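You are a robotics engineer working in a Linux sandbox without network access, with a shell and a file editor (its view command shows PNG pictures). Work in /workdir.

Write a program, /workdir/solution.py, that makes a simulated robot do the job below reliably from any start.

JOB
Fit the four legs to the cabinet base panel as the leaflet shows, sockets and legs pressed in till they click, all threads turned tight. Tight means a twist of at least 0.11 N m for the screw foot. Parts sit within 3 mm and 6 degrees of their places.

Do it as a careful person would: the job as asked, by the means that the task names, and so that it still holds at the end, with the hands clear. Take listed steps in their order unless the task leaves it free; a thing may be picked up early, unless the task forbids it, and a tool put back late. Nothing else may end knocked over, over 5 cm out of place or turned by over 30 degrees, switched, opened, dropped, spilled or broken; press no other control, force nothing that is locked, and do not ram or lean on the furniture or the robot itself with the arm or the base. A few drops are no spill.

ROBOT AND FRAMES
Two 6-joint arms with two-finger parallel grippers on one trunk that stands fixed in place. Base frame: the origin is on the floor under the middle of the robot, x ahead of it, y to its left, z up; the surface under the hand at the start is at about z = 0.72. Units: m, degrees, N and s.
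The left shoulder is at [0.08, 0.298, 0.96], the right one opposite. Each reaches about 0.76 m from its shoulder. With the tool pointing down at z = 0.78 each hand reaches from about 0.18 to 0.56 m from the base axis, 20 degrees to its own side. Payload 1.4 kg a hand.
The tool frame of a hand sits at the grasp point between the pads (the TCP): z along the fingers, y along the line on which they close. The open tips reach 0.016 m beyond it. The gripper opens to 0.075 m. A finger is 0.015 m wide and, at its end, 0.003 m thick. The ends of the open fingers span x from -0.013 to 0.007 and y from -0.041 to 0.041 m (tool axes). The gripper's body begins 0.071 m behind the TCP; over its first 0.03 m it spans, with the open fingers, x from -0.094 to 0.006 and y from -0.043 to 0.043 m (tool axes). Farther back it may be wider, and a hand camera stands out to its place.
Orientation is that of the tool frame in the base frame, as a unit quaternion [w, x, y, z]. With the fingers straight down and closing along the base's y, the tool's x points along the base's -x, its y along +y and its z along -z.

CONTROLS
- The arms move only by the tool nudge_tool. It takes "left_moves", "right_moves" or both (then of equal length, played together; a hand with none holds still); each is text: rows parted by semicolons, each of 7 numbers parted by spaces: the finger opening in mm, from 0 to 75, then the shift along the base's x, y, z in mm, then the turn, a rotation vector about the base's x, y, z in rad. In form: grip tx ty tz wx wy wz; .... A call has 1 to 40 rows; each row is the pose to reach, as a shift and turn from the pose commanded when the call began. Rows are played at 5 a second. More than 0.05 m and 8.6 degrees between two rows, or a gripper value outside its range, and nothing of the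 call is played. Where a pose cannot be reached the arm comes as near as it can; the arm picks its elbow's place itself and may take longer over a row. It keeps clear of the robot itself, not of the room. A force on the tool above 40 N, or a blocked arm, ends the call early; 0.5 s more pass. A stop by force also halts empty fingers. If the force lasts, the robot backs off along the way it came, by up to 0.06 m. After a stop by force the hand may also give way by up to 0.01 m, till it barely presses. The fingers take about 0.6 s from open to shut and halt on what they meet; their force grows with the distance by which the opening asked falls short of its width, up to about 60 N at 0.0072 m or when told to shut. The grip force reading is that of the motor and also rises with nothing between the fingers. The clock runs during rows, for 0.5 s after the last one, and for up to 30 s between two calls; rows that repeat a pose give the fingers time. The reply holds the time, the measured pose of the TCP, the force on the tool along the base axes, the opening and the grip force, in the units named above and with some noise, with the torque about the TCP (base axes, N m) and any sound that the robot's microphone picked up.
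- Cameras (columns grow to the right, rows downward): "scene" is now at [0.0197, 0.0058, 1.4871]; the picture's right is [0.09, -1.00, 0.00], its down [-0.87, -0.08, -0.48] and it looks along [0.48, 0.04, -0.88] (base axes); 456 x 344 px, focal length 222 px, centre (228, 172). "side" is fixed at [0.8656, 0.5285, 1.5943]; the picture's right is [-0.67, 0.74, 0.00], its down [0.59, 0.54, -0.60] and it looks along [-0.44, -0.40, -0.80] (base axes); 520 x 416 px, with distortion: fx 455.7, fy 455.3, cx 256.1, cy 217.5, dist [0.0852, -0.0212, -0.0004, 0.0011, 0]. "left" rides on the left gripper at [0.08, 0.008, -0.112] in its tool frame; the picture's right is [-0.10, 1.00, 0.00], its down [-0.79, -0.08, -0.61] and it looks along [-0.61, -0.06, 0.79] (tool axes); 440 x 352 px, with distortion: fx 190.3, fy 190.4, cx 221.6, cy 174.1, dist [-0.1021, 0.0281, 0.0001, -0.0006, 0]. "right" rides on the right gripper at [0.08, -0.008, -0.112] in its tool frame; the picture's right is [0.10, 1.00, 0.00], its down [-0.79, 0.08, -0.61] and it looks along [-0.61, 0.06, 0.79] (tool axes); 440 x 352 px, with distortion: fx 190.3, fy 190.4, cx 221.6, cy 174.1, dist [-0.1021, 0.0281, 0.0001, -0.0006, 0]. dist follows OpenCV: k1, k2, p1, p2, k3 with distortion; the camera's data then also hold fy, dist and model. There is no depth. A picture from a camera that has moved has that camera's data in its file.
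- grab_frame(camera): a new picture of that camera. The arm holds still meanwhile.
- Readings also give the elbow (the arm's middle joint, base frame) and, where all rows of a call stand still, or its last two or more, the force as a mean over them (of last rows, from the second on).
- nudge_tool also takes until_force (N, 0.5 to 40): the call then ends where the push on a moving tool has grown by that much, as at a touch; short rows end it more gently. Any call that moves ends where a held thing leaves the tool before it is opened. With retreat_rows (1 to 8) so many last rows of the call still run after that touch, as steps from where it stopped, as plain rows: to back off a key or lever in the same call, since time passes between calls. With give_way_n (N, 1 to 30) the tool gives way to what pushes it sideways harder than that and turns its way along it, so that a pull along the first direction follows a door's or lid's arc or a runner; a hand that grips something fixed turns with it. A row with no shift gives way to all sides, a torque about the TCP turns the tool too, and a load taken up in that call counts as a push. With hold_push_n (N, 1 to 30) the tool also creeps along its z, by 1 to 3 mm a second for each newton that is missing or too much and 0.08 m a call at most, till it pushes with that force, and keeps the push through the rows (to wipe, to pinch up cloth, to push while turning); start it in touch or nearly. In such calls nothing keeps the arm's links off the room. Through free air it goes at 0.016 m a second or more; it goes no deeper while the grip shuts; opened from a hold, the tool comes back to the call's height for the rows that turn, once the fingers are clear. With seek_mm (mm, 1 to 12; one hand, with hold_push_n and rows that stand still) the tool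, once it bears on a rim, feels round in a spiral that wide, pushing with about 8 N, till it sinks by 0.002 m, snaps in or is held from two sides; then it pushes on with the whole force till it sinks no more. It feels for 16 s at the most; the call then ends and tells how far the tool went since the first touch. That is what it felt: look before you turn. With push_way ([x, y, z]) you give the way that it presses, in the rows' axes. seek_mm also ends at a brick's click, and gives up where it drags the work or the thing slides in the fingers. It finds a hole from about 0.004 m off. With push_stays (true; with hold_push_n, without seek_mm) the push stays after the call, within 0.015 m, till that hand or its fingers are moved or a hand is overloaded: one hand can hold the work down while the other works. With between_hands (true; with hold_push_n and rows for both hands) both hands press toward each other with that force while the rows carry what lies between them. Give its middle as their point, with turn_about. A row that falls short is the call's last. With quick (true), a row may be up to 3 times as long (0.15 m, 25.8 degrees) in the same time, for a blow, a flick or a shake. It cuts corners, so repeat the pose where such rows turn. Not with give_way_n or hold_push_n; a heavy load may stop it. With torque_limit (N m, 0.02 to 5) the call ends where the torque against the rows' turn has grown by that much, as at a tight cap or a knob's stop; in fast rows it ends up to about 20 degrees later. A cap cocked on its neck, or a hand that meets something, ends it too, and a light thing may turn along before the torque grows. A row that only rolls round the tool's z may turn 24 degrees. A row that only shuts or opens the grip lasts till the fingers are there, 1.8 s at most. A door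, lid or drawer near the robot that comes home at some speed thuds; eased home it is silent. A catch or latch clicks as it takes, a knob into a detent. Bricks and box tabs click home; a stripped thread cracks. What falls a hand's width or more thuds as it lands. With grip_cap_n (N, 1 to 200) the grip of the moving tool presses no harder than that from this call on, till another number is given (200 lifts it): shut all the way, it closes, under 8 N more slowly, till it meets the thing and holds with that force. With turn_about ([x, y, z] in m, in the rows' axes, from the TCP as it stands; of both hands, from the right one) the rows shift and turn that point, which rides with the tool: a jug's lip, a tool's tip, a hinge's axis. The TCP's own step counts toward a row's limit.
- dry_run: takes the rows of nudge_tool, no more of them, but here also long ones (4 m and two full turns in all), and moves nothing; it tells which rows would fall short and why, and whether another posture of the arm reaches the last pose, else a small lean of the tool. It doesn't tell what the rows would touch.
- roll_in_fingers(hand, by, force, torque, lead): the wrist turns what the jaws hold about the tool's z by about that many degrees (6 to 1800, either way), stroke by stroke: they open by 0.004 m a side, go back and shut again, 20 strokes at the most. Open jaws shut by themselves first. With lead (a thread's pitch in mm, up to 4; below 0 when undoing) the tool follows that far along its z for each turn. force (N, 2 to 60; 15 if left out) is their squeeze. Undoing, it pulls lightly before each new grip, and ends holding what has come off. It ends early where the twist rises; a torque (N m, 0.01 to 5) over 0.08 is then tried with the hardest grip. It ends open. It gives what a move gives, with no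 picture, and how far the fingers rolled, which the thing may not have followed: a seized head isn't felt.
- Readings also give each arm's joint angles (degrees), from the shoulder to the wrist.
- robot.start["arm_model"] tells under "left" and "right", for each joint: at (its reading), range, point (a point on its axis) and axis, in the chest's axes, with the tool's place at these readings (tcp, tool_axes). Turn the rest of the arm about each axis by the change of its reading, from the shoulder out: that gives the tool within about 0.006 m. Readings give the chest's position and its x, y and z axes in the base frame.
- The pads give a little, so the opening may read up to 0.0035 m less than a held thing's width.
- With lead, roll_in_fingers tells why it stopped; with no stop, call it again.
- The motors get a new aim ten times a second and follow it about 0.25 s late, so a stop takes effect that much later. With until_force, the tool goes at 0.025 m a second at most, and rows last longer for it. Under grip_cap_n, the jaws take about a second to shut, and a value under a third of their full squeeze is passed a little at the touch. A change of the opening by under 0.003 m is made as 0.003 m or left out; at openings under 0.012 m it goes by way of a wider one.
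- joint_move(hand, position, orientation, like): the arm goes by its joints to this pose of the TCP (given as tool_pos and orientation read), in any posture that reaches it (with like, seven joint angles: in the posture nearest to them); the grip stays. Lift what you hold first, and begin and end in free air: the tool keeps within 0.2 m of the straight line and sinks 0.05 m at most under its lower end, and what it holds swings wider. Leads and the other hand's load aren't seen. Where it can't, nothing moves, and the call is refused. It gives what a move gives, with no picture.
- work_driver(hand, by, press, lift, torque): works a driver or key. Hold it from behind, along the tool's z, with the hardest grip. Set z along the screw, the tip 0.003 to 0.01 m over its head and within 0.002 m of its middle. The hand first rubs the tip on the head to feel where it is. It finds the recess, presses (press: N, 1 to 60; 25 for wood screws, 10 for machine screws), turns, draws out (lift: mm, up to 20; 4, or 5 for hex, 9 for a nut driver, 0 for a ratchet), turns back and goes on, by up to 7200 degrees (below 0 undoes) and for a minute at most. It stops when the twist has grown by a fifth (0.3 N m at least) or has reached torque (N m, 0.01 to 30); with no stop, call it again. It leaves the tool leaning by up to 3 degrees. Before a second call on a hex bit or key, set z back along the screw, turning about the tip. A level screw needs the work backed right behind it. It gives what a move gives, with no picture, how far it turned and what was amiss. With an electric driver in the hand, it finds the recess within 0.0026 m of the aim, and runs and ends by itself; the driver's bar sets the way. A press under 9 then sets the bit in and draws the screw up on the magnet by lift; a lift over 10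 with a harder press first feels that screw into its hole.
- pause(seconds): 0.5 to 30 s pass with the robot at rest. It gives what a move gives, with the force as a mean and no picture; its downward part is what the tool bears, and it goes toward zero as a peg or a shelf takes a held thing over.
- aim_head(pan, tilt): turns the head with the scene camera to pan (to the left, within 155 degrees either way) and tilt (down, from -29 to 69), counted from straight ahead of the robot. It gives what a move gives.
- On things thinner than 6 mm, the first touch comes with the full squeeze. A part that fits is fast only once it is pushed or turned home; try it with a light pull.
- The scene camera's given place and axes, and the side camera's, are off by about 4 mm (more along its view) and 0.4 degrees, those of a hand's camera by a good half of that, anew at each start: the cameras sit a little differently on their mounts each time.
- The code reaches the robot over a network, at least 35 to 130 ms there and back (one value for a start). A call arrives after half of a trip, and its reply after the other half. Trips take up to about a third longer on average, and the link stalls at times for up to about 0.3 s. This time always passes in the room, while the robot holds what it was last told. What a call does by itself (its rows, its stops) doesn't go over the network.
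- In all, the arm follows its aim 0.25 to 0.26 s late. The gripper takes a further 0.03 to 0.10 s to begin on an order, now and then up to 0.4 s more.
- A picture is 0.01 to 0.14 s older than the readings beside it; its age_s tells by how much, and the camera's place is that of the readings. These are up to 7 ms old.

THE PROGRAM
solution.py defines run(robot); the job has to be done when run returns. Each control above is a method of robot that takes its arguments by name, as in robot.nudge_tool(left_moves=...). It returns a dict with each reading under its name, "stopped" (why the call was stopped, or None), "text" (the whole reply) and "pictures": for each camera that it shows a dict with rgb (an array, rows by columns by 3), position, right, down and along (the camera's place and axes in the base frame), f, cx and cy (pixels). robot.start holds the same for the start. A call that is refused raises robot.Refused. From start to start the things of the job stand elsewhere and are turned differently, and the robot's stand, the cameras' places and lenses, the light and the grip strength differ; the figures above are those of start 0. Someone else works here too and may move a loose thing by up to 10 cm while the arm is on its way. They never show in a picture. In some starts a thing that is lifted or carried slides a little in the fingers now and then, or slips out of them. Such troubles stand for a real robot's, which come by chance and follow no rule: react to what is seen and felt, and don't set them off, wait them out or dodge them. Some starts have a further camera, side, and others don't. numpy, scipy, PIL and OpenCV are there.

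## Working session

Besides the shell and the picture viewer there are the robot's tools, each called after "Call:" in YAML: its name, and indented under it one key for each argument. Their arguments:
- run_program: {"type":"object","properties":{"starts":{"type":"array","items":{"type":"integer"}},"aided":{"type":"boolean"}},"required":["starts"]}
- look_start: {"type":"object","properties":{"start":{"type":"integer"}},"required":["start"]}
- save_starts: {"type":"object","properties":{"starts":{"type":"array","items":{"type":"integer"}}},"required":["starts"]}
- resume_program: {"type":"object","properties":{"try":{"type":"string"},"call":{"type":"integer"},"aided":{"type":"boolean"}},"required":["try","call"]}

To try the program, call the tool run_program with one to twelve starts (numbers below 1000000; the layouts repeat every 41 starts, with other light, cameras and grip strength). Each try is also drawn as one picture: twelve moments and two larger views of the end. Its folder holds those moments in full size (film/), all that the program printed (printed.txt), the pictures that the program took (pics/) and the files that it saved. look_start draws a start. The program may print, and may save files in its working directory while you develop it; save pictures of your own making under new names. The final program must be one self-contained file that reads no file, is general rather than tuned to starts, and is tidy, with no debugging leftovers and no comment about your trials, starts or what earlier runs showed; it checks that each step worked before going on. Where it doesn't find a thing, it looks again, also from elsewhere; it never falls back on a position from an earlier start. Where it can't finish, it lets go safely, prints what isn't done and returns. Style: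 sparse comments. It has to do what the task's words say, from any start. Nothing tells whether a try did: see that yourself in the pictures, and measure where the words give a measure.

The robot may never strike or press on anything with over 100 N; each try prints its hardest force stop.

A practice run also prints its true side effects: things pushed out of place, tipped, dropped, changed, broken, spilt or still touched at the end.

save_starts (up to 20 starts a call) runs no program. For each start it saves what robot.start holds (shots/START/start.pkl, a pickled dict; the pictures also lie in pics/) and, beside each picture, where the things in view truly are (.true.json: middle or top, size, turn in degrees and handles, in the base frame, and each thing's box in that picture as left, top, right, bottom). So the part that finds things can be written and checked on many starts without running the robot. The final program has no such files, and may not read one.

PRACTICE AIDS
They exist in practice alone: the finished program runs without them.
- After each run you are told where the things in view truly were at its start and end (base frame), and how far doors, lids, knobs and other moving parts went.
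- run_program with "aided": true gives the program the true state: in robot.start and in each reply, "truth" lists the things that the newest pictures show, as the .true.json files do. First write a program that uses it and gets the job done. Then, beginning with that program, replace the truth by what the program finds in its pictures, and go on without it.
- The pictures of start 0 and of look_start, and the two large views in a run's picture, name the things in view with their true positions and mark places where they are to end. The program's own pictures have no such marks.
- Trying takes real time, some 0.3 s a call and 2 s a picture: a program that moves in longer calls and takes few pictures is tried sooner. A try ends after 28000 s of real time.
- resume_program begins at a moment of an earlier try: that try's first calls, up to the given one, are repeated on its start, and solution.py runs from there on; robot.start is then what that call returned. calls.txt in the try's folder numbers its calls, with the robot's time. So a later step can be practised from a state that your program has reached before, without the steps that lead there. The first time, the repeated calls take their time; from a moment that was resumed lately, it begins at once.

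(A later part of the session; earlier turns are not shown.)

View /workdir/v/a.png

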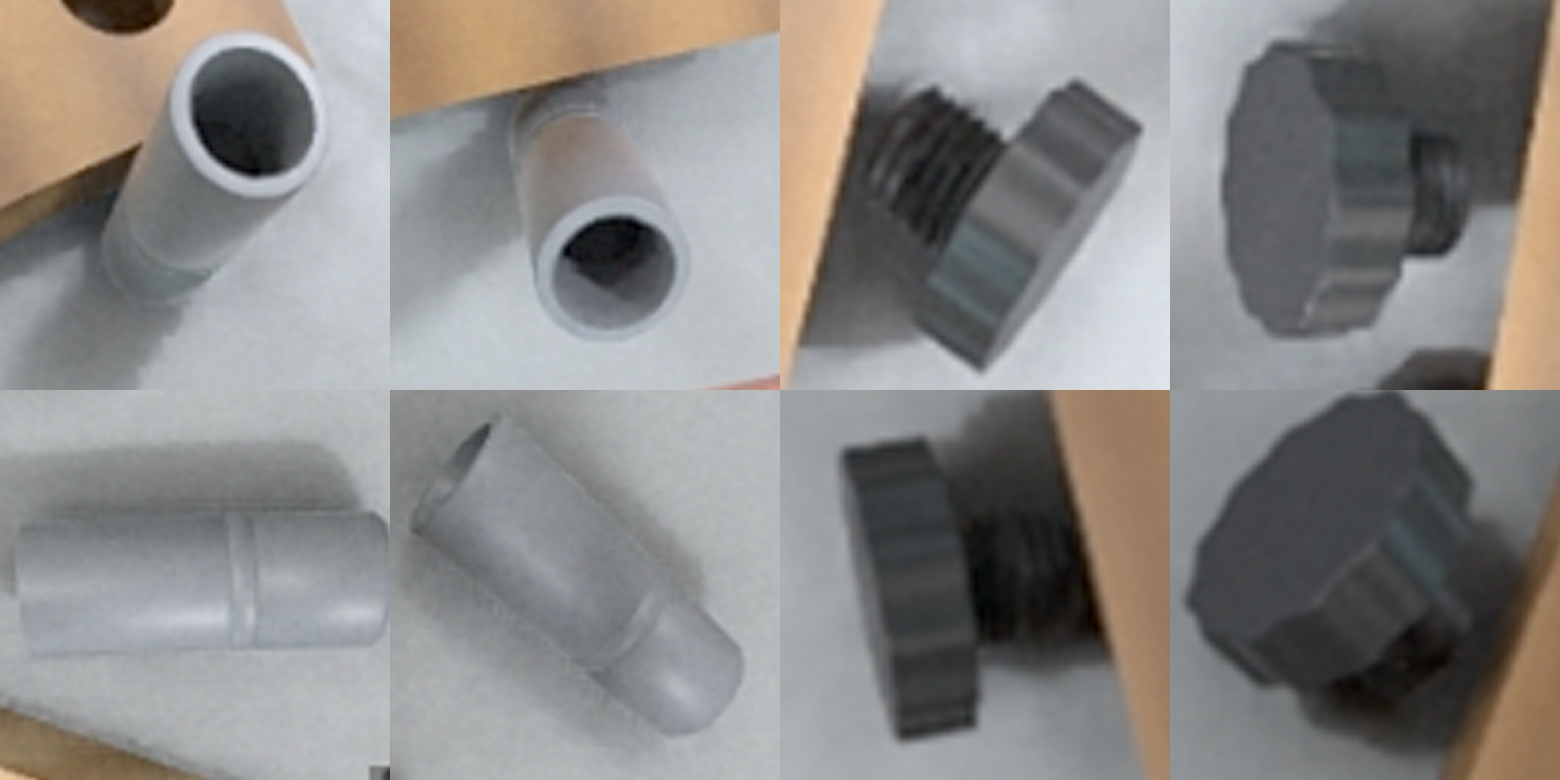

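```bash
cd /workdir; ls; ls src tools runs; wc -l src/*.py; cat tools/build.py
```

```text
__pycache__
kin.py
lib.py
pics
runs
shots
solution.py
src
start0
tools
v
runs:
002_start1
004_start0
005_start13
006_start16
006_start2

src:
a_geom.py
b_shapes.py
c_view.py
d_calib.py
e_arm.py

tools:
build.py
crops.py
dev.py
err1.py
fing.py
geo1.py
grid.py
lay.py
mont.py
pnp1.py
t1.py
t2.py
t3.py
up.py
x_data.py
x_log.py
  213 src/a_geom.py
  165 src/b_shapes.py
  215 src/c_view.py
  170 src/d_calib.py
  252 src/e_arm.py
 1015 total
import glob,sys
src=''.join(open(f).read() for f in sorted(glob.glob('/workdir/src/[a-y]_*.py')))
open('/workdir/lib.py','w').write(src)
if len(sys.argv)>1:
    extra=''.join(open(f).read() for f in sys.argv[1:] if f!='final')
    open('/workdir/solution.py','w').write(src+extra)
```

```bash
cd /workdir; cat src/a_geom.py src/b_shapes.py
```

```text
"""Fit four sockets, four legs and four screw feet to the cabinet base panel."""
import cv2
import numpy as np

RAD = np.pi / 180
UP = np.array([0.0, 0.0, 1.0])


# ---------------------------------------------------------------- geometry

def unit(v):
    return v / np.maximum(np.linalg.norm(v, axis=-1, keepdims=True), 1e-12)


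def dot(a, b):
    return (a * b).sum(-1)


def turn(w):
    """Rotation matrices of rotation vectors."""
    w = np.asarray(w, float)
    angle = np.linalg.norm(w, axis=-1)[..., None, None]
    k = np.cross(np.eye(3), unit(w)[..., None, :])
    return np.eye(3) + np.sin(angle) * k + (1 - np.cos(angle)) * (k @ k)


def rotvec(R):
    return cv2.Rodrigues(np.ascontiguousarray(R[:3, :3]))[0].ravel()


def frame(R=np.eye(3), p=(0.0, 0.0, 0.0)):
    R, p = np.asarray(R, float), np.asarray(p, float)
    T = np.zeros(np.broadcast_shapes(R.shape[:-2], p.shape[:-1]) + (4, 4))
    T[..., :3, :3], T[..., :3, 3], T[..., 3, 3] = R, p, 1
    return T


def shift(x=0.0, y=0.0, z=0.0):
    return frame(p=np.stack(np.broadcast_arrays(x, y, z), -1))


def spin(angle, axis=2):
    return frame(turn(np.multiply.outer(angle, np.eye(3)[axis])))


def swing(w, point):
    """Turn by the rotation vector w about a point."""
    R = turn(w)
    return frame(R, point - (R @ np.asarray(point)[..., None])[..., 0])


def inv(T):
    R = np.swapaxes(T[..., :3, :3], -1, -2)
    return frame(R, -(R @ T[..., :3, 3:])[..., 0])


def rotate(T, P):
    return np.asarray(P, float) @ np.swapaxes(T[..., :3, :3], -1, -2)


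def carry(T, P):
    P = np.asarray(P, float)
    return rotate(T, P) + (T[..., None, :3, 3] if P.ndim > 1 else T[..., :3, 3])


def nudged(T, x):
    """T shifted by x[:3] and turned in place by x[3:], both in the outer axes."""
    return frame(turn(x[..., 3:]) @ T[..., :3, :3], T[..., :3, 3] + x[..., :3])


def gap(A, B):
    """The six numbers that nudge A onto B."""
    return np.r_[B[:3, 3] - A[:3, 3], rotvec(B[:3, :3] @ A[:3, :3].T)]


def angle_between(a, b):
    return np.arccos(np.clip(dot(unit(a), unit(b)), -1, 1))


def leaning(axis):
    """The least rotation that takes z onto the axis."""
    side = np.cross(UP, axis) + [1e-9, 0, 0]
    return turn(unit(side) * angle_between(UP, axis)[..., None])


def from_quaternion(q):
    q = unit(np.asarray(q, float))
    return turn(unit(q[1:]) * 2 * np.arctan2(np.linalg.norm(q[1:]), q[0]))


def ring(n):
    a = np.arange(n) * 2 * np.pi / n
    return np.stack([np.cos(a), np.sin(a), 0 * a], 1)


def ball_of_axes(step, most):
    """Directions about step apart, up to the angle most from upright."""
    out = [UP[None]]
    for lean in np.arange(step, most + 1e-6, step):
        around = ring(max(1, round(2 * np.pi * np.sin(lean) / step)))
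        out.append(np.sin(lean) * around + np.cos(lean) * UP)
    return np.vstack(out)


class Solid:
    """A cylinder (half has one number) or box (two) between two heights of its own frame."""

    def __init__(self, half, low, high, at=(0.0, 0.0)):
        self.round = np.isscalar(half)
        self.half = np.array([half, half] if self.round else half, float)
        self.middle = np.array([*at, (low + high) / 2])
        self.size = np.r_[self.half, (high - low) / 2]

    def distance(self, P):
        d = np.abs(P - self.middle)
        if self.round:
            d = np.stack([np.hypot(d[..., 0], d[..., 1]), d[..., 2]], -1) - self.size[1:]
        else:
            d = d - self.size
        return np.linalg.norm(np.maximum(d, 0), axis=-1) + np.minimum(d.max(-1), 0)

    def hides(self, P, eye, slack=0.0):
        """Whether the solid, shrunk by slack, lies between the points and the eye."""
        o, d, size = P - self.middle, eye - P + 1e-12, self.size - slack
        a, b = (-size - o) / d, (size - o) / d
        near = np.maximum(np.minimum(a, b).max(-1), 0)
        far = np.minimum(np.maximum(a, b).min(-1), 1)
        if self.round:
            o, d = o[..., :2], d[..., :2]
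            dd = dot(d, d)
            mid = -dot(o, d) / dd
            reach = mid ** 2 - (dot(o, o) - size[0] ** 2) / dd
            root = np.sqrt(np.maximum(reach, 0))
            near, far = np.maximum(near, mid - root), np.minimum(far, mid + root)
        return near < far

    def corners(self):
        around = ring(16) if self.round else np.array([[1, 1, 0], [1, -1, 0], [-1, -1, 0], [-1, 1, 0]])
        return np.vstack([(around + s * UP) * self.size for s in (-1, 1)]) + self.middle


# ---------------------------------------------------------------- arm model

class Chain:
    """Closed-form kinematics. Joints: heading, shoulder, elbow, pitch, side bend, roll."""

    LIMITS = np.array([[-140, -80, 30, -84, -80, -114], [140, 110, 170, 84, 80, 114]]) * RAD

    def __init__(self, model, chest):
        point, axis = np.array(model['point']), unit(np.array(model['axis']) + 1e-12)
        at, tcp, axes = np.array(model['at']) * RAD, np.array(model['tcp']), np.array(model['tool_axes'])
        self.base = np.array([point[0, 0], point[0, 1], point[1, 2]]) + chest
        self.offset = np.linalg.norm((point[1] - point[0])[:2])
        upper, fore = point[3] - point[1], point[4] - point[3]
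        self.upper, self.fore = np.linalg.norm(upper), np.linalg.norm(fore)
        self.crook = at[3] - angle_between(upper, fore)
        wrist = point[5] + axis[5] * dot(point[6] - point[5], axis[5])
        self.neck = np.linalg.norm(wrist - point[4])
        self.reach = axes @ (tcp - wrist) * [1, 0, 1]

    def forward(self, q):
        """Tool pose, and a point and the axis of each joint."""
        head, shoulder, elbow, pitch, bend, roll = np.moveaxis(q, -1, 0)[..., None]
        out = np.concatenate([np.cos(head), np.sin(head), 0 * head], -1)
        side = np.cross(UP, out)

        def way(a):
            return np.sin(a) * out + np.cos(a) * UP

        s = self.base + self.offset * out
        e = s + self.upper * way(shoulder)
        f = e + self.fore * way(shoulder + elbow - self.crook)
        d = way(shoulder + elbow + pitch)
        w = f + self.neck * d
        z = np.cos(bend) * d + np.sin(bend) * side
        x0 = np.cross(side, d)
        x = np.cos(roll) * x0 + np.sin(roll) * np.cross(z, x0)
        R = np.stack([x, np.cross(z, x), z], -1)
        points = np.stack([self.base + 0 * s, s, e, f, w, w], -2)
        axes = np.stack([UP + 0 * s, side, side, side, -x0, z], -2)
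        return frame(R, w + R @ self.reach), points, axes

    def inverse(self, T):
        R = T[..., :3, :3]
        x, z = R[..., 0], R[..., 2]
        w = T[..., :3, 3] - R @ self.reach - self.base
        out = unit(w * [1, 1, 0])
        side = np.cross(UP, out)
        slope = np.arctan2(-dot(z, out), -z[..., 2]) + np.pi
        r = dot(w, out) - self.offset - self.neck * np.sin(slope)
        h = w[..., 2] - self.neck * np.cos(slope)
        cos = (r * r + h * h - self.upper ** 2 - self.fore ** 2) / (2 * self.upper * self.fore)
        fold = np.arccos(np.clip(cos, -1, 1))
        shoulder = np.arctan2(r, h) - np.arctan2(self.fore * np.sin(fold), self.upper + self.fore * np.cos(fold))
        elbow = fold + self.crook
        x0 = np.cross(side, np.sin(slope)[..., None] * out + np.cos(slope)[..., None] * UP)
        roll = np.arctan2(dot(x, np.cross(z, x0)), dot(x, x0))
        return np.stack([np.arctan2(w[..., 1], w[..., 0]), shoulder, elbow, slope - shoulder - elbow,
                         np.arcsin(np.clip(dot(z, side), -1, 1)), roll], -1)

    def slack(self, q):
        """Angle to the nearest joint limit; below zero the pose is out of reach."""
        return np.minimum(q - self.LIMITS[0], self.LIMITS[1] - q).min(-1)

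    def gravity(self, T, points, axes):
        """Rough weight moment at each joint, N m."""
        centres = [(points[..., 1, :] + points[..., 2, :]) / 2, (points[..., 2, :] + points[..., 3, :]) / 2,
                   points[..., 3, :], points[..., 4, :], carry(T, [-0.03, 0, -0.1])]
        moment = 0
        for k, (weight, centre) in enumerate(zip((13, 10, 5, 4, 8), centres)):
            lever = np.cross(centre[..., None, :] - points, -UP)
            moment = moment + weight * dot(lever, axes) * (np.arange(6) <= k + 1)
        return moment


# ---------------------------------------------------------------- shapes

# How an edge shows: weights of the rise in (grey, red less blue) going outward; zeros for either way.
ANY, DARK_INSIDE, DARK_OUTSIDE, WOOD_INSIDE = (0, 0), (1, 0), (-1, 0), (-0.4, -1)


def loop(points, z, cap, hole=False):
    """Samples of a closed rim: place, tangent, the normals of its two faces, and whether it rims a hole."""
    P = points + z * UP
    tangent = unit(np.roll(P, -1, 0) - np.roll(P, 1, 0))
    wall = np.cross(tangent, UP) * (-1 if hole else 1)
    return P, tangent, np.tile(cap * UP, (len(P), 1)), wall, np.full(len(P), hole)


def rounded_box(a, b, corner, step):
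    fine = ring(720)[:, :2]
    path = np.sign(fine + 1e-9) * [a - corner, b - corner] + corner * fine
    path = np.vstack([path, path[:1]])
    along = np.r_[0, np.cumsum(np.linalg.norm(np.diff(path, axis=0), axis=1))]
    at = np.linspace(0, along[-1], round(along[-1] / step), endpoint=False)
    return np.stack([np.interp(at, along, path[:, 0]), np.interp(at, along, path[:, 1]), 0 * at], 1)


class Shape:
    """A rigid thing with its origin in the middle of its top face and z up."""

    def __init__(self, name, solids, rims, outline):
        self.name, self.solids, self.outline = name, solids, outline
        self.rims = [np.concatenate(column) for column in zip(*rims)]
        self.corners = np.vstack([s.corners() for s in solids])
        self.length = -self.corners[:, 2].min()
        self.middle = -self.length / 2 * UP
        self.radius = np.linalg.norm(self.corners - self.middle, axis=1).max()

    def distance(self, P):
        return np.min([s.distance(P) for s in self.solids], 0)

    def hides(self, P, eye, slack=0.0):
        return np.any([s.hides(P, eye, slack) for s in self.solids], 0)

    def edges(self, eye):
        """Edge samples seen from eye (..., 3): place, tangent, outward direction, style and weight."""
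        eye = eye[..., None, :]
        P, tangent, cap, wall, hole = (a + np.zeros(eye.shape[:-2] + a.shape) for a in self.rims)
        top = dot(cap, unit(eye - P)) > 0.08
        seen = np.where(hole > 0, top, top | (dot(wall, eye - P) > 0))
        bulge = wall + cap * (1 - hole[..., None])
        for s in (s for s in self.solids if s.round and s.size[2] > 0.004):
            n = max(2, round(2 * s.size[2] / 0.0025))
            heights = s.middle + np.outer((np.arange(n) + 0.5) / n * 2 - 1, UP) * s.size
            toward = (eye - s.middle) * [1, 1, 0]
            cos = np.minimum(s.size[0] / np.linalg.norm(toward + 1e-9, axis=-1, keepdims=True), 1)
            for side in (-1, 1):
                out = cos * unit(toward) + side * np.sqrt(1 - cos ** 2) * np.cross(UP, unit(toward)) + 0 * heights
                P, tangent = np.concatenate([P, heights + s.size[0] * out], -2), np.concatenate([tangent, UP + 0 * out], -2)
                bulge, hole = np.concatenate([bulge, out], -2), np.concatenate([hole, 0 * out[..., 0]], -1)
                seen = np.concatenate([seen, (cos < 1)[..., 0] & np.ones(n, bool)], -1)
        ray = unit(eye - P)
        across = np.cross(tangent, ray)
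        outward = unit(across) * np.where(dot(across, bulge) < 0, -1, 1)[..., None]
        seen &= ~self.hides(P + 0.0004 * outward * (1 - hole[..., None]) + 0.001 * ray, eye, 0.0003)
        rim = (hole == 0) & ~self.hides(P + 0.001 * outward - 0.2 * ray, eye)
        style = np.where((hole > 0)[..., None], DARK_OUTSIDE, np.where(rim[..., None], self.outline, ANY))
        weight = seen * np.linalg.norm(across, axis=-1) * np.where(rim | (hole > 0), 1, 0.5)
        return P, tangent, outward, style, weight


CUP, CUP_BORE, CUP_DEPTH, PLATE_UNDER, DOWEL = 0.019, 0.016, 0.024, 0.028, 0.016
TUBE, TUBE_BORE, LEG_LENGTH, BEAD = 0.015, 0.0115, 0.085, (-0.062, -0.057)
DISC, DISC_THICK, STEM, FOOT_LENGTH = 0.024, 0.010, 0.011, 0.034


def make_shapes():
    plate = rounded_box(0.028, 0.023, 0.006, 0.0025)
    dowels = [(-DOWEL, 0), (DOWEL, 0)]
    socket = Shape(
        'socket',
        [Solid(CUP, -CUP_DEPTH, 0), Solid((0.028, 0.019), -PLATE_UNDER, -CUP_DEPTH),
         Solid((0.024, 0.023), -PLATE_UNDER, -CUP_DEPTH)] + [Solid(0.004, -0.038, -PLATE_UNDER, at) for at in dowels],
        [loop(CUP * ring(48), 0, 1), loop(CUP_BORE * ring(40), 0, 1, True), loop(plate, -CUP_DEPTH, 1),
         loop(plate, -PLATE_UNDER, -1)] + [loop(0.004 * ring(10) + [*at, 0], -0.038, -1) for at in dowels],
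        DARK_INSIDE)
    leg = Shape(
        'leg', [Solid(TUBE, -LEG_LENGTH, 0), Solid(0.016, *BEAD)],
        [loop(TUBE * ring(38), 0, 1), loop(TUBE_BORE * ring(30), 0, 1, True), loop(TUBE * ring(38), -LEG_LENGTH, -1)],
        ANY)
    lobes = ring(60) * (DISC - 0.0015 * np.abs(np.sin(np.arange(60) * np.pi / 5)))[:, None]
    foot = Shape(
        'foot', [Solid(DISC - 0.001, -DISC_THICK, 0), Solid(STEM, -FOOT_LENGTH, -DISC_THICK)],
        [loop(lobes, 0, 1), loop(lobes, -DISC_THICK, -1), loop(STEM * ring(28), -FOOT_LENGTH, -1)],
        DARK_INSIDE)
    return socket, leg, foot


SOCKET, LEG, FOOT = make_shapes()


class Slab(Shape):
    """The panel or a parts board, with pairs of dowel holes around the given seats."""

    def __init__(self, name, half, thick, seats, outline):
        self.half, self.seats = np.array(half), np.array([[*s, 0] for s in seats])
        holes = [loop(0.004 * ring(8) + seat + [d, 0, 0], 0, 1, True) for seat in self.seats for d in (-DOWEL, DOWEL)]
        super().__init__(name, [Solid(half, -thick, 0)], [loop(rounded_box(*half, 0.0002, 0.006), 0, 1)] + holes, outline)

    def edges(self, eye):
        P, tangent, _, wall, hole = self.rims
        style = np.where(hole[:, None], DARK_OUTSIDE, self.outline)
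        straight = np.abs(tangent).max(1) > 0.999
        return P, tangent, wall, style, (hole | straight) * 1.0


PANEL = Slab('panel', (0.18, 0.11), 0.018, [(x, y) for x in (-0.13, 0.13) for y in (-0.062, 0.062)], DARK_OUTSIDE)
BOARD = Slab('board', (0.08, 0.13), 0.027, [(-0.04, -0.088), (0.04, -0.088)], WOOD_INSIDE)
BOARD_SLOTS = [(shape, shift(x, y, z)) for x in (-0.04, 0.04)
               for shape, y, z in ((SOCKET, -0.088, PLATE_UNDER), (FOOT, 0, 0.014), (LEG, 0.088, 0.063))]

# A finger in slices, tool axes: z, x of its near and far edge, thickness.
FINGER = np.array([[0.016, 0.004, -0.008, 0.003], [0.004, 0.004, -0.018, 0.006], [-0.010, 0.004, -0.029, 0.011],
                   [-0.047, 0.004, -0.062, 0.025], [-0.060, 0.004, -0.088, 0.027]])


def finger_slices(opening, side, slices=FINGER):
    return np.array([[[x, side * (opening / 2 + y), z] for x in (near, far) for y in (0, thick)]
                     for z, near, far, thick in slices])


def hand_points(opening):
    """Points that outline the fingers, the hand's body, its camera and the wrist."""
    zs = np.array([0.016, 0.010, 0.004, -0.004, -0.012, -0.022, -0.034, -0.047, -0.060])
    slices = np.stack([np.interp(-zs, -FINGER[:, 0], FINGER[:, k]) for k in range(4)], 1)
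    fingers = np.vstack([finger_slices(opening, side, slices) for side in (-1, 1)])
    between = [fingers[:, :2] * f + fingers[:, 2:] * (1 - f) for f in (0.33, 0.67)]
    body = [[x, y, z] for x in (0.006, -0.025, -0.06, -0.094) for y in (-0.05, -0.017, 0.017, 0.05) for z in (-0.06, -0.09)]
    camera = [[x, y, z] for x in (0.066, 0.104) for y in (-0.024, 0, 0.024) for z in (-0.102, -0.14)] + [[0.035, 0, -0.115]]
    wrist = [0.04 * ring(8) + [-0.044, 0, z] for z in (-0.12, -0.16, -0.2)] + [0.045 * ring(6) + [-0.085, 0, -0.14]]
    return np.vstack([a.reshape(-1, 3) for a in (fingers, *between)] + [body, camera] + wrist)


class Body:
    def __init__(self, shape, pose):
        self.shape, self.pose = shape, pose

    @property
    def middle(self):
        return carry(self.pose, self.shape.middle)

    @property
    def axis(self):
        return self.pose[:3, 2]

    def distance(self, P):
        return self.shape.distance((P - self.pose[:3, 3]) @ self.pose[:3, :3])

    def hides(self, P, eye, slack=0.0):
        R, p = self.pose[:3, :3], self.pose[:3, 3]
        return self.shape.hides((P - p) @ R, (eye - p) @ R, slack)

    def edges(self, eye):
        P, tangent, outward, style, weight = self.shape.edges(carry(inv(self.pose), eye))
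        seen = weight > 0.1
        return (carry(self.pose, P[seen]), rotate(self.pose, tangent[seen]), rotate(self.pose, outward[seen]),
                style[seen], weight[seen])
```

```bash
cd /workdir; cat src/c_view.py src/d_calib.py
```

```text
# ---------------------------------------------------------------- pictures

def camera_pose(picture):
    U, _, V = np.linalg.svd(np.array([picture['right'], picture['down'], picture['along']], float).T)
    return frame(U @ V, picture['position'])


def sample(image, q):
    flat = q.reshape(-1, q.shape[-2], 2).astype(np.float32)
    out = cv2.remap(image, flat[..., 0], flat[..., 1], cv2.INTER_CUBIC, borderMode=cv2.BORDER_REPLICATE)
    return out.reshape(q.shape[:-1] + image.shape[2:])


class View:
    """A picture with its camera's pose and the part of it that the gripper leaves free."""

    def __init__(self, picture):
        self.rgb = np.asarray(picture['rgb'], np.float32)[..., :3]
        self.grey = self.rgb.mean(2)
        self.tones = np.dstack([self.grey, self.rgb[..., 0] - self.rgb[..., 2]])
        self.focal = np.array([picture['f'], picture.get('fy', picture['f'])], float)
        self.centre = np.array([picture['cx'], picture['cy']], float)
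        self.dist = np.array(picture.get('dist', np.zeros(5)), float)
        self.pose = camera_pose(picture)
        self.free = np.zeros(self.grey.shape, np.uint8)
        self.free[3:-3, 3:-3] = 1
        self.held = []

    @property
    def eye(self):
        return self.pose[:3, 3]

    def pixels(self, P):
        c = (P - self.eye) @ self.pose[:3, :3]
        x, y = np.moveaxis(np.clip(c[..., :2] / np.maximum(c[..., 2:], 1e-3), -5, 5), -1, 0)
        k1, k2, p1, p2, k3 = self.dist
        r2 = x * x + y * y
        f = 1 + r2 * (k1 + r2 * (k2 + r2 * k3))
        return np.stack([x * f + 2 * p1 * x * y + p2 * (r2 + 2 * x * x),
                         y * f + 2 * p2 * x * y + p1 * (r2 + 2 * y * y)], -1) * self.focal + self.centre

    def shows(self, q):
        u, v = np.moveaxis(np.clip(np.round(q), 0, np.array(self.free.shape[::-1]) - 1).astype(int), -1, 0)
        return self.free[v, u] > 0

    def on_level(self, q, z):
        """Where the rays of these pixels meet a level plane."""
        K = np.array([[self.focal[0], 0, self.centre[0]], [0, self.focal[1], self.centre[1]], [0, 0, 1]])
        flat = cv2.undistortPoints(np.asarray(q, float).reshape(-1, 1, 2), K, self.dist)[:, 0]
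        ray = rotate(self.pose, np.c_[flat, np.ones(len(flat))])
        return self.eye + ray * (z - self.eye[2]) / np.minimum(ray[:, 2:], -1e-3)

    def cover(self, hulls):
        """Mask of the convex hulls of groups of points."""
        mask = np.zeros_like(self.free)
        for P in hulls:
            cv2.fillConvexPoly(mask, cv2.convexHull(np.round(self.pixels(P) * 8).astype(np.int32)), 1, shift=3)
        return mask

    def cover_body(self, body):
        return self.cover([carry(body.pose, s.corners()) for s in body.shape.solids])

    def block_gripper(self, tool, opening):
        hulls = [np.array([[x, y, z] for x in (0.004, -0.094) for y in (-0.052, 0.052) for z in (-0.056, -0.1)])]
        for side in (-1, 1):
            slices = finger_slices(opening, side)
            hulls += [np.vstack(pair) for pair in zip(slices, slices[1:])]
        mask = self.cover([carry(tool, P) for P in hulls])
        mask[np.flatnonzero(mask.any(1)).max() - 40:] = 1
        self.free[cv2.dilate(mask, np.ones((5, 5), np.uint8)) > 0] = 0

    def normals(self, P, tangent, outward):
        q = self.pixels(P)
        n = unit(self.pixels(P + 1e-4 * tangent) - q)[..., ::-1] * [1, -1]
        return q, n * np.where(dot(self.pixels(P + 1e-4 * outward) - q, n) < 0, -1, 1)[..., None]

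    def visible(self, edges, others):
        keep = self.shows(self.pixels(edges[0]))
        for body in others + self.held:
            keep &= ~body.hides(edges[0] + 0.003 * unit(self.eye - edges[0]), self.eye, -0.0005)
        return [a[keep] for a in edges]

    def match(self, edges, reach):
        """Look across each model edge for the one in the picture."""
        P, tangent, outward, style, weight = edges
        if not len(P):
            return Match(self, P, P[:, :2], P[:, :2], weight, weight)
        q, n = self.normals(P, tangent, outward)
        step = 0.25 if reach < 5 else 0.75
        span = round(0.75 / step)
        offsets = np.arange(-round(reach / step) - span, round(reach / step) + span + 1) * step
        line = q[:, None] + n[:, None] * offsets[:, None]
        along = (n[:, ::-1] * [1, -1])[:, None]
        profile = sum(sample(self.tones, line + k * along) for k in (-1, 0, 1)) / 3
        rise, offsets = profile[:, 2 * span:] - profile[:, :-2 * span], offsets[span:-span]
        rise = np.where(style.any(1)[:, None], dot(rise, style[:, None]), np.hypot(rise[..., 0], 0.5 * rise[..., 1]))
        rise = rise / (2 + 0.02 * profile[:, span:-span, 0].min(1, keepdims=True))
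        inner = rise[:, 1:-1]
        peak = (inner >= rise[:, :-2]) & (inner >= rise[:, 2:]) & self.shows(line[:, span + 1:-span - 1])
        merit = peak * np.sqrt(np.maximum(inner, 0)) * (1 - 0.5 * (offsets[1:-1] / reach) ** 2)
        rows, best = np.arange(len(P)), merit.argmax(1) + 1
        a, b, c = (rise[rows, best + k] for k in (-1, 0, 1))
        found = offsets[best] + step * np.clip(0.5 * (a - c) / np.minimum(a - 2 * b + c, -1e-6), -1, 1)
        strength = (merit.max(1) > 0) * np.clip(b / 2 - 0.3, 0, 1)
        return Match(self, P, n, q + n * found[:, None], weight, strength)


class Match:
    def __init__(self, view, P, normal, target, weight, strength):
        self.view, self.P, self.normal, self.target = view, P, normal, target
        self.weight, self.strength = weight, strength

    def misses(self, P):
        return dot(self.view.pixels(P) - self.target, self.normal)

    def linear(self, P, pivot, scale):
        """Misses in pixels, their slopes for a nudge of the points about the pivot, and robust weights."""
        miss = self.misses(P)
        slope = np.stack([self.misses(P + 1e-5 * e) - miss for e in np.eye(3)], 1) / 1e-5
        weight = self.weight * self.strength / (1 + (miss / scale) ** 2) ** 2
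        return miss, np.c_[slope, np.cross(P - pivot, slope)], weight

    def support(self, scale=0.8):
        """Summed weight of the samples that lie on an edge, and of all of them."""
        on = self.strength * np.exp(-0.5 * (self.misses(self.P) / scale) ** 2)
        return np.array([dot(self.weight, on), self.weight.sum()])


EDGE_NOISE = 0.9


def fit_body(body, views, others, prior=None, reaches=(4, 3, 2, 2)):
    """Move the body onto its edges in the views. prior(pose) gives misses in units of their spread."""
    start = body.pose
    prior = prior or (lambda pose: gap(start, pose) / np.repeat([0.01, 0.4], 3))
    for reach in reaches:
        matches = [v.match(v.visible(body.edges(v.eye), others), reach) for v in views]
        local = [carry(inv(body.pose), m.P) for m in matches]
        for scale in (reach / 1.5, reach / 2.5):
            miss = prior(body.pose)
            J = np.stack([prior(nudged(body.pose, 1e-5 * e)) - miss for e in np.eye(6)], 1) / 1e-5
            H, g = J.T @ J + np.diag([1e3] * 3 + [3] * 3), J.T @ miss
            for m, P in zip(matches, local):
                miss, J, w = m.linear(carry(body.pose, P), body.pose[:3, 3], scale)
                H, g = H + J.T @ (J * w[:, None]) / EDGE_NOISE ** 2, g + J.T @ (w * miss) / EDGE_NOISE ** 2
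            body.pose = nudged(body.pose, -np.linalg.solve(H, g))
    return support(body, views, others)


def support(body, views, others):
    return sum(v.match(v.visible(body.edges(v.eye), others), 2).support() for v in views)


def edge_maps(view, blur):
    """For 16 directions, how well each pixel passes for a signed edge, then for an edge of either sign."""
    tones = cv2.GaussianBlur(view.tones, (0, 0), blur)
    gx, gy = (cv2.Sobel(tones, cv2.CV_32F, *d) / 8 for d in ((1, 0), (0, 1)))
    floor = (1 + 0.015 * tones[..., 0]) ** 2
    grey = np.sqrt(gx[..., 0] ** 2 + gy[..., 0] ** 2 + floor)
    both = np.sqrt(grey ** 2 + 0.25 * (gx[..., 1] ** 2 + gy[..., 1] ** 2))
    signed, either = [], []
    for c, s, _ in ring(16):
        rise = c * gx + s * gy
        signed.append(np.maximum(rise[..., 0] / grey, 0) ** 4)
        either.append((np.hypot(rise[..., 0], 0.5 * rise[..., 1]) / both) ** 4)
    maps = np.array(signed + either, np.float32) - np.repeat([0.25, 0.3], 16).astype(np.float32)[:, None, None]
    return maps * view.free


def search_body(shape, rotations, views, others, middle, extent, keep):
    """Try the shape in all these rotations with its middle around a point; the best distinct poses."""
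    steps = [np.arange(-e, e + 1e-6, 0.002) for e in extent]
    places = middle + np.stack(np.meshgrid(*steps), -1).reshape(-1, 3)
    poses = frame(rotations, middle - rotations @ shape.middle)
    total = np.zeros((len(poses), len(places)), np.float32)
    for view in views:
        if not hasattr(view, 'maps'):
            view.maps = edge_maps(view, 1.0)
        scale = view.focal[0] / np.linalg.norm(middle - view.eye)
        cell = max(1, round(0.002 * scale))
        slide = np.round((view.pixels(places) - view.pixels(middle)) / cell).astype(int)
        low, size = slide.min(0), np.ptp(slide, axis=0) + 1
        P, tangent, outward, style, weight = shape.edges(carry(inv(poses), view.eye))
        best = np.argsort(-weight * (1 + np.arange(weight.shape[1]) % 2), 1)[:, :int((weight > 0).sum(1).max() * 0.6)]
        P, tangent, outward, style, weight = (a[np.arange(len(poses))[:, None], best]
                                              for a in (P, tangent, outward, style, weight))
        P = carry(poses, P)
        q, n = view.normals(P, rotate(poses, tangent), rotate(poses, outward))
        for body in others + view.held:
            if body.distance(middle) < 0.08:
                weight = weight * ~body.hides(P, view.eye, 0.004)
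        heading = np.arctan2(n[..., 1], n[..., 0]) + np.pi * (style[..., 0] < 0)
        kind = np.round(heading / (np.pi / 8)).astype(int) % 16 + 16 * ~style.any(-1)
        pad = 40 + int(np.abs(slide).max())
        maps = np.pad(view.maps[:, ::cell, ::cell], ((0, 0), (pad, pad), (pad, pad)))
        windows = np.lib.stride_tricks.sliding_window_view(maps, size[::-1], (1, 2))
        at = np.clip(np.round(q / cell).astype(int) + low + pad, 0, np.array(windows.shape[2:0:-1]) - 1)
        index = (slide[:, 1] - low[1]) * size[0] + slide[:, 0] - low[0]
        for i, w in enumerate(weight.astype(np.float32)):
            total[i] += (w @ windows[kind[i], at[i, :, 1], at[i, :, 0]].reshape(len(w), -1))[index]
    poses[:, :3, 3] += places[total.argmax(1)] - middle
    found = []
    for i in np.argsort(-total.max(1)):
        if all(unlike(shape, poses[i], other.pose) for other in found):
            found.append(Body(shape, poses[i]))
        if len(found) == keep:
            break
    return found


def unlike(shape, A, B, distance=0.008, angle=20 * RAD):
    twisted = shape is SOCKET and abs(dot(A[:3, 0], B[:3, 0])) < np.cos(1.3 * angle)
    return twisted or np.linalg.norm(A[:3, 3] - B[:3, 3]) > distance or angle_between(A[:3, 2], B[:3, 2]) > angle


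# ---------------------------------------------------------------- calibration

class Calibration:
    """One Gaussian estimate of the table's height, the three slabs' places and the errors of head and arms.

    An arm's error is: mount (6), joint offsets (6), sag (6), tool (6) and a rest that fades as it moves (6).
    """

    HEAD, ARMS = slice(10, 16), {'left': slice(16, 46), 'right': slice(46, 76)}
    REST = np.repeat([0.0008, 0.15 * RAD], 3)
    SHAPES = (PANEL, BOARD, BOARD)

    def __init__(self, table):
        arm = np.r_[np.repeat([0.003, 0.7 * RAD], 3), np.array([0.6, 0.6, 0.8, 3, 3, 3]) * RAD,
                    np.array([0.05, 0.1, 0.15, 0.5, 0.5, 0.5]) * RAD, np.repeat([0.0015, 0.3 * RAD], 3), self.REST]
        spread = np.r_[0.002, np.zeros(9), np.repeat([0.004, 0.4 * RAD], 3), arm, arm]
        self.x, self.cov = np.zeros(76), np.diag(spread ** 2)
        self.x[0] = table
        self.known = [False] * 3

    @property
    def table(self):
        return self.x[0]

    def slab(self, i):
        x, y, yaw = self.x[1 + 3 * i:4 + 3 * i]
        return Body(self.SHAPES[i], shift(x, y, self.table + self.SHAPES[i].length) @ spin(yaw))

    def slabs(self):
        return [self.slab(i) for i in range(3) if self.known[i]]

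    def loosen(self, i, distance, angle):
        k = np.arange(1 + 3 * i, 4 + 3 * i)
        self.cov[k, k] += np.array([distance, distance, angle]) ** 2

    def place_slab(self, i, place):
        self.x[1 + 3 * i:4 + 3 * i], self.known[i] = place, True
        self.loosen(i, 0.008, 3 * RAD)

    def fade(self, side, travel):
        k = np.arange(self.ARMS[side].stop - 6, self.ARMS[side].stop)
        keep = np.exp(-travel / 0.15)
        self.x[k] *= keep
        self.cov[k] *= keep
        self.cov[:, k] *= keep
        self.cov[k, k] += (1 - keep ** 2) * self.REST ** 2

    def true_pose(self, side, chain, read):
        e = self.x[self.ARMS[side]]
        _, points, axes = chain.forward(chain.inverse(read))
        slip = e[6:12] + e[12:18] * chain.gravity(read, points, axes)
        links = swing(axes * slip[..., None], points)
        T = read @ nudged(np.eye(4), e[18:24])
        for i in range(5, -1, -1):
            T = links[..., i, :, :] @ T
        return nudged(shift(*e[:3]) @ swing(e[3:6], chain.base) @ T, e[24:])

    def read_pose(self, side, chain, true):
        read = true
        for _ in range(3):
            read = true @ inv(self.true_pose(side, chain, read)) @ read
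        return read

    def arm_slopes(self, side, chain, read, pivot):
        """How the state nudges the hand about the pivot."""
        def about(points, axes):
            return np.c_[np.cross(axes, pivot - points), axes].T

        _, points, axes = chain.forward(chain.inverse(read))
        R, p, eye, slide = read[:3, :3].T, read[:3, 3], np.eye(3), np.eye(6)[:, :3]
        joints = about(points, axes)
        slopes = np.zeros((6, 76))
        slopes[:, self.ARMS[side]] = np.c_[slide, about(chain.base, eye), joints, joints * chain.gravity(read, points, axes),
                                           slide @ R.T, about(p, R), slide, about(p, eye)]
        return slopes

    def absorb(self, view, locate, slopes, others):
        """Fit the slabs' edges in a view. locate() poses the view from the state. Gives each slab's support."""
        def slab_slopes(i):
            moves = np.zeros((6, 76))
            moves[2, 0] = moves[0, 1 + 3 * i] = moves[1, 2 + 3 * i] = moves[5, 3 + 3 * i] = 1
            moves[:3, 3 + 3 * i] = np.cross(UP, pivot - self.slab(i).pose[:3, 3])
            return moves - slopes

        def matched(i, reach):
            edges = view.visible(self.slab(i).edges(view.eye), others + [self.slab(k) for k in used if k != i])
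            if reach > 5:
                edges = [a[np.abs(carry(inv(self.slab(i).pose), edges[0])[:, :2] / self.SHAPES[i].half).max(1) > 0.99]
                         for a in edges]
            return view.match(edges, reach)

        def descend(start, reaches):
            self.x = start
            for reach in reaches:
                locate()
                matches = {i: matched(i, reach) for i in used}
                local = {i: carry(inv(self.slab(i).pose), matches[i].P) for i in used}
                for scale in (reach / 2, reach / 4):
                    H, g = np.zeros((76, 76)), np.zeros(76)
                    for i, m in matches.items():
                        miss, J, w = m.linear(carry(self.slab(i).pose, local[i]), pivot, scale)
                        J, w = J @ slab_slopes(i), w / max(EDGE_NOISE, scale) ** 2
                        H, g = H + J.T @ (J * w[:, None]), g + J.T @ (w * (J @ (self.x - prior) - miss))
                    cov = np.linalg.solve(np.eye(76) + self.cov @ H, self.cov)
                    self.x = prior + cov @ g
                    locate()
            held = {i: matched(i, 2).support() for i in used}
            return sum(held.values()), held, self.x, (cov + cov.T) / 2

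        prior, pivot = self.x.copy(), view.eye.copy()
        used = [i for i in range(3) if self.known[i]]
        doubt = {}
        for i in used:
            m = matched(i, 2)
            J = m.linear(m.P, pivot, 1)[1] @ slab_slopes(i)
            if len(J) > 10:
                doubt[i] = np.sqrt(np.percentile(dot(J @ self.cov, J), 80))
        used = list(doubt)
        while used:
            widest = np.clip(3 * max(doubt[i] for i in used), 3, 27)
            reaches = [r for r in widest * 0.6 ** np.arange(6) if r > 2.5] + [2, 2]
            best = descend(prior, reaches)
            for k in range(8 if widest > 6 else 0):
                if best[0][0] < 0.7 * best[0][1]:
                    guess = np.random.default_rng(k).multivariate_normal(prior, self.cov, check_valid='ignore')
                    best = max(best, descend(guess, reaches), key=lambda b: b[0][0])
            share = {i: on / (total + 1e-6) for i, (on, total) in best[1].items()}
            worst = min(used, key=share.get)
            if share[worst] > 0.4:
                self.x, self.cov = best[2:]
                locate()
                return {i: best[1].get(i, doubt[i]) for i in doubt}
            used.remove(worst)
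            doubt[worst] = best[1][worst]
        self.x = prior
        locate()
        return doubt


def find_slabs(view, table):
    """Place and heading of the panel and the two boards in a picture of the whole table."""
    def best(shape, tone, taken):
        cell, centre = 0.004, np.array([0.48, 0.0])
        grid = np.stack(np.meshgrid(*[np.arange(-0.8, 0.8, cell)] * 2, indexing='ij'), -1)
        a, b = np.round(shape.half / cell).astype(int)
        found = (-np.inf, None)
        for yaw in np.arange(0, 180, 3) * RAD:
            P = grid @ turn(yaw * UP)[:2, :2].T + centre
            top = sample(tone, view.pixels(np.dstack([P, np.full(P.shape[:2], table + shape.length)])))
            along = [cv2.blur(top, (2 * b - 3, 2)), cv2.blur(top, (2, 2 * a - 3))]
            sides = np.array([np.roll(along[k], -s * (h - 2), k) - np.roll(along[k], -s * (h + 2), k)
                              for k, h in enumerate((a, b)) for s in (-1, 1)])
            score = np.sqrt(np.maximum(sides, 0)).sum(0) + 0.05 * cv2.blur(top, (2 * b, 2 * a))
            score[(np.abs(P - centre) > [0.22, 0.66]).any(-1)] = -np.inf
            for place in taken:
                score[np.linalg.norm(P - place[:2], axis=-1) < 0.17] = -np.inf
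            k = np.unravel_index(score.argmax(), score.shape)
            found = max(found, (score[k], np.r_[P[k], yaw]), key=lambda f: f[0])
        return found[1]

    colour = view.rgb.max(2) - view.rgb.min(2)
    places = [best(PANEL, view.grey - colour, [])]
    for _ in range(2):
        place = best(BOARD, view.tones[..., 1], places)
        if dot(place[:2] - places[0][:2], np.array([-np.sin(place[2]), np.cos(place[2])])) < 0:
            place[2] += np.pi
        places.append(place)
    return places[:1] + sorted(places[1:], key=lambda place: -place[1])
```

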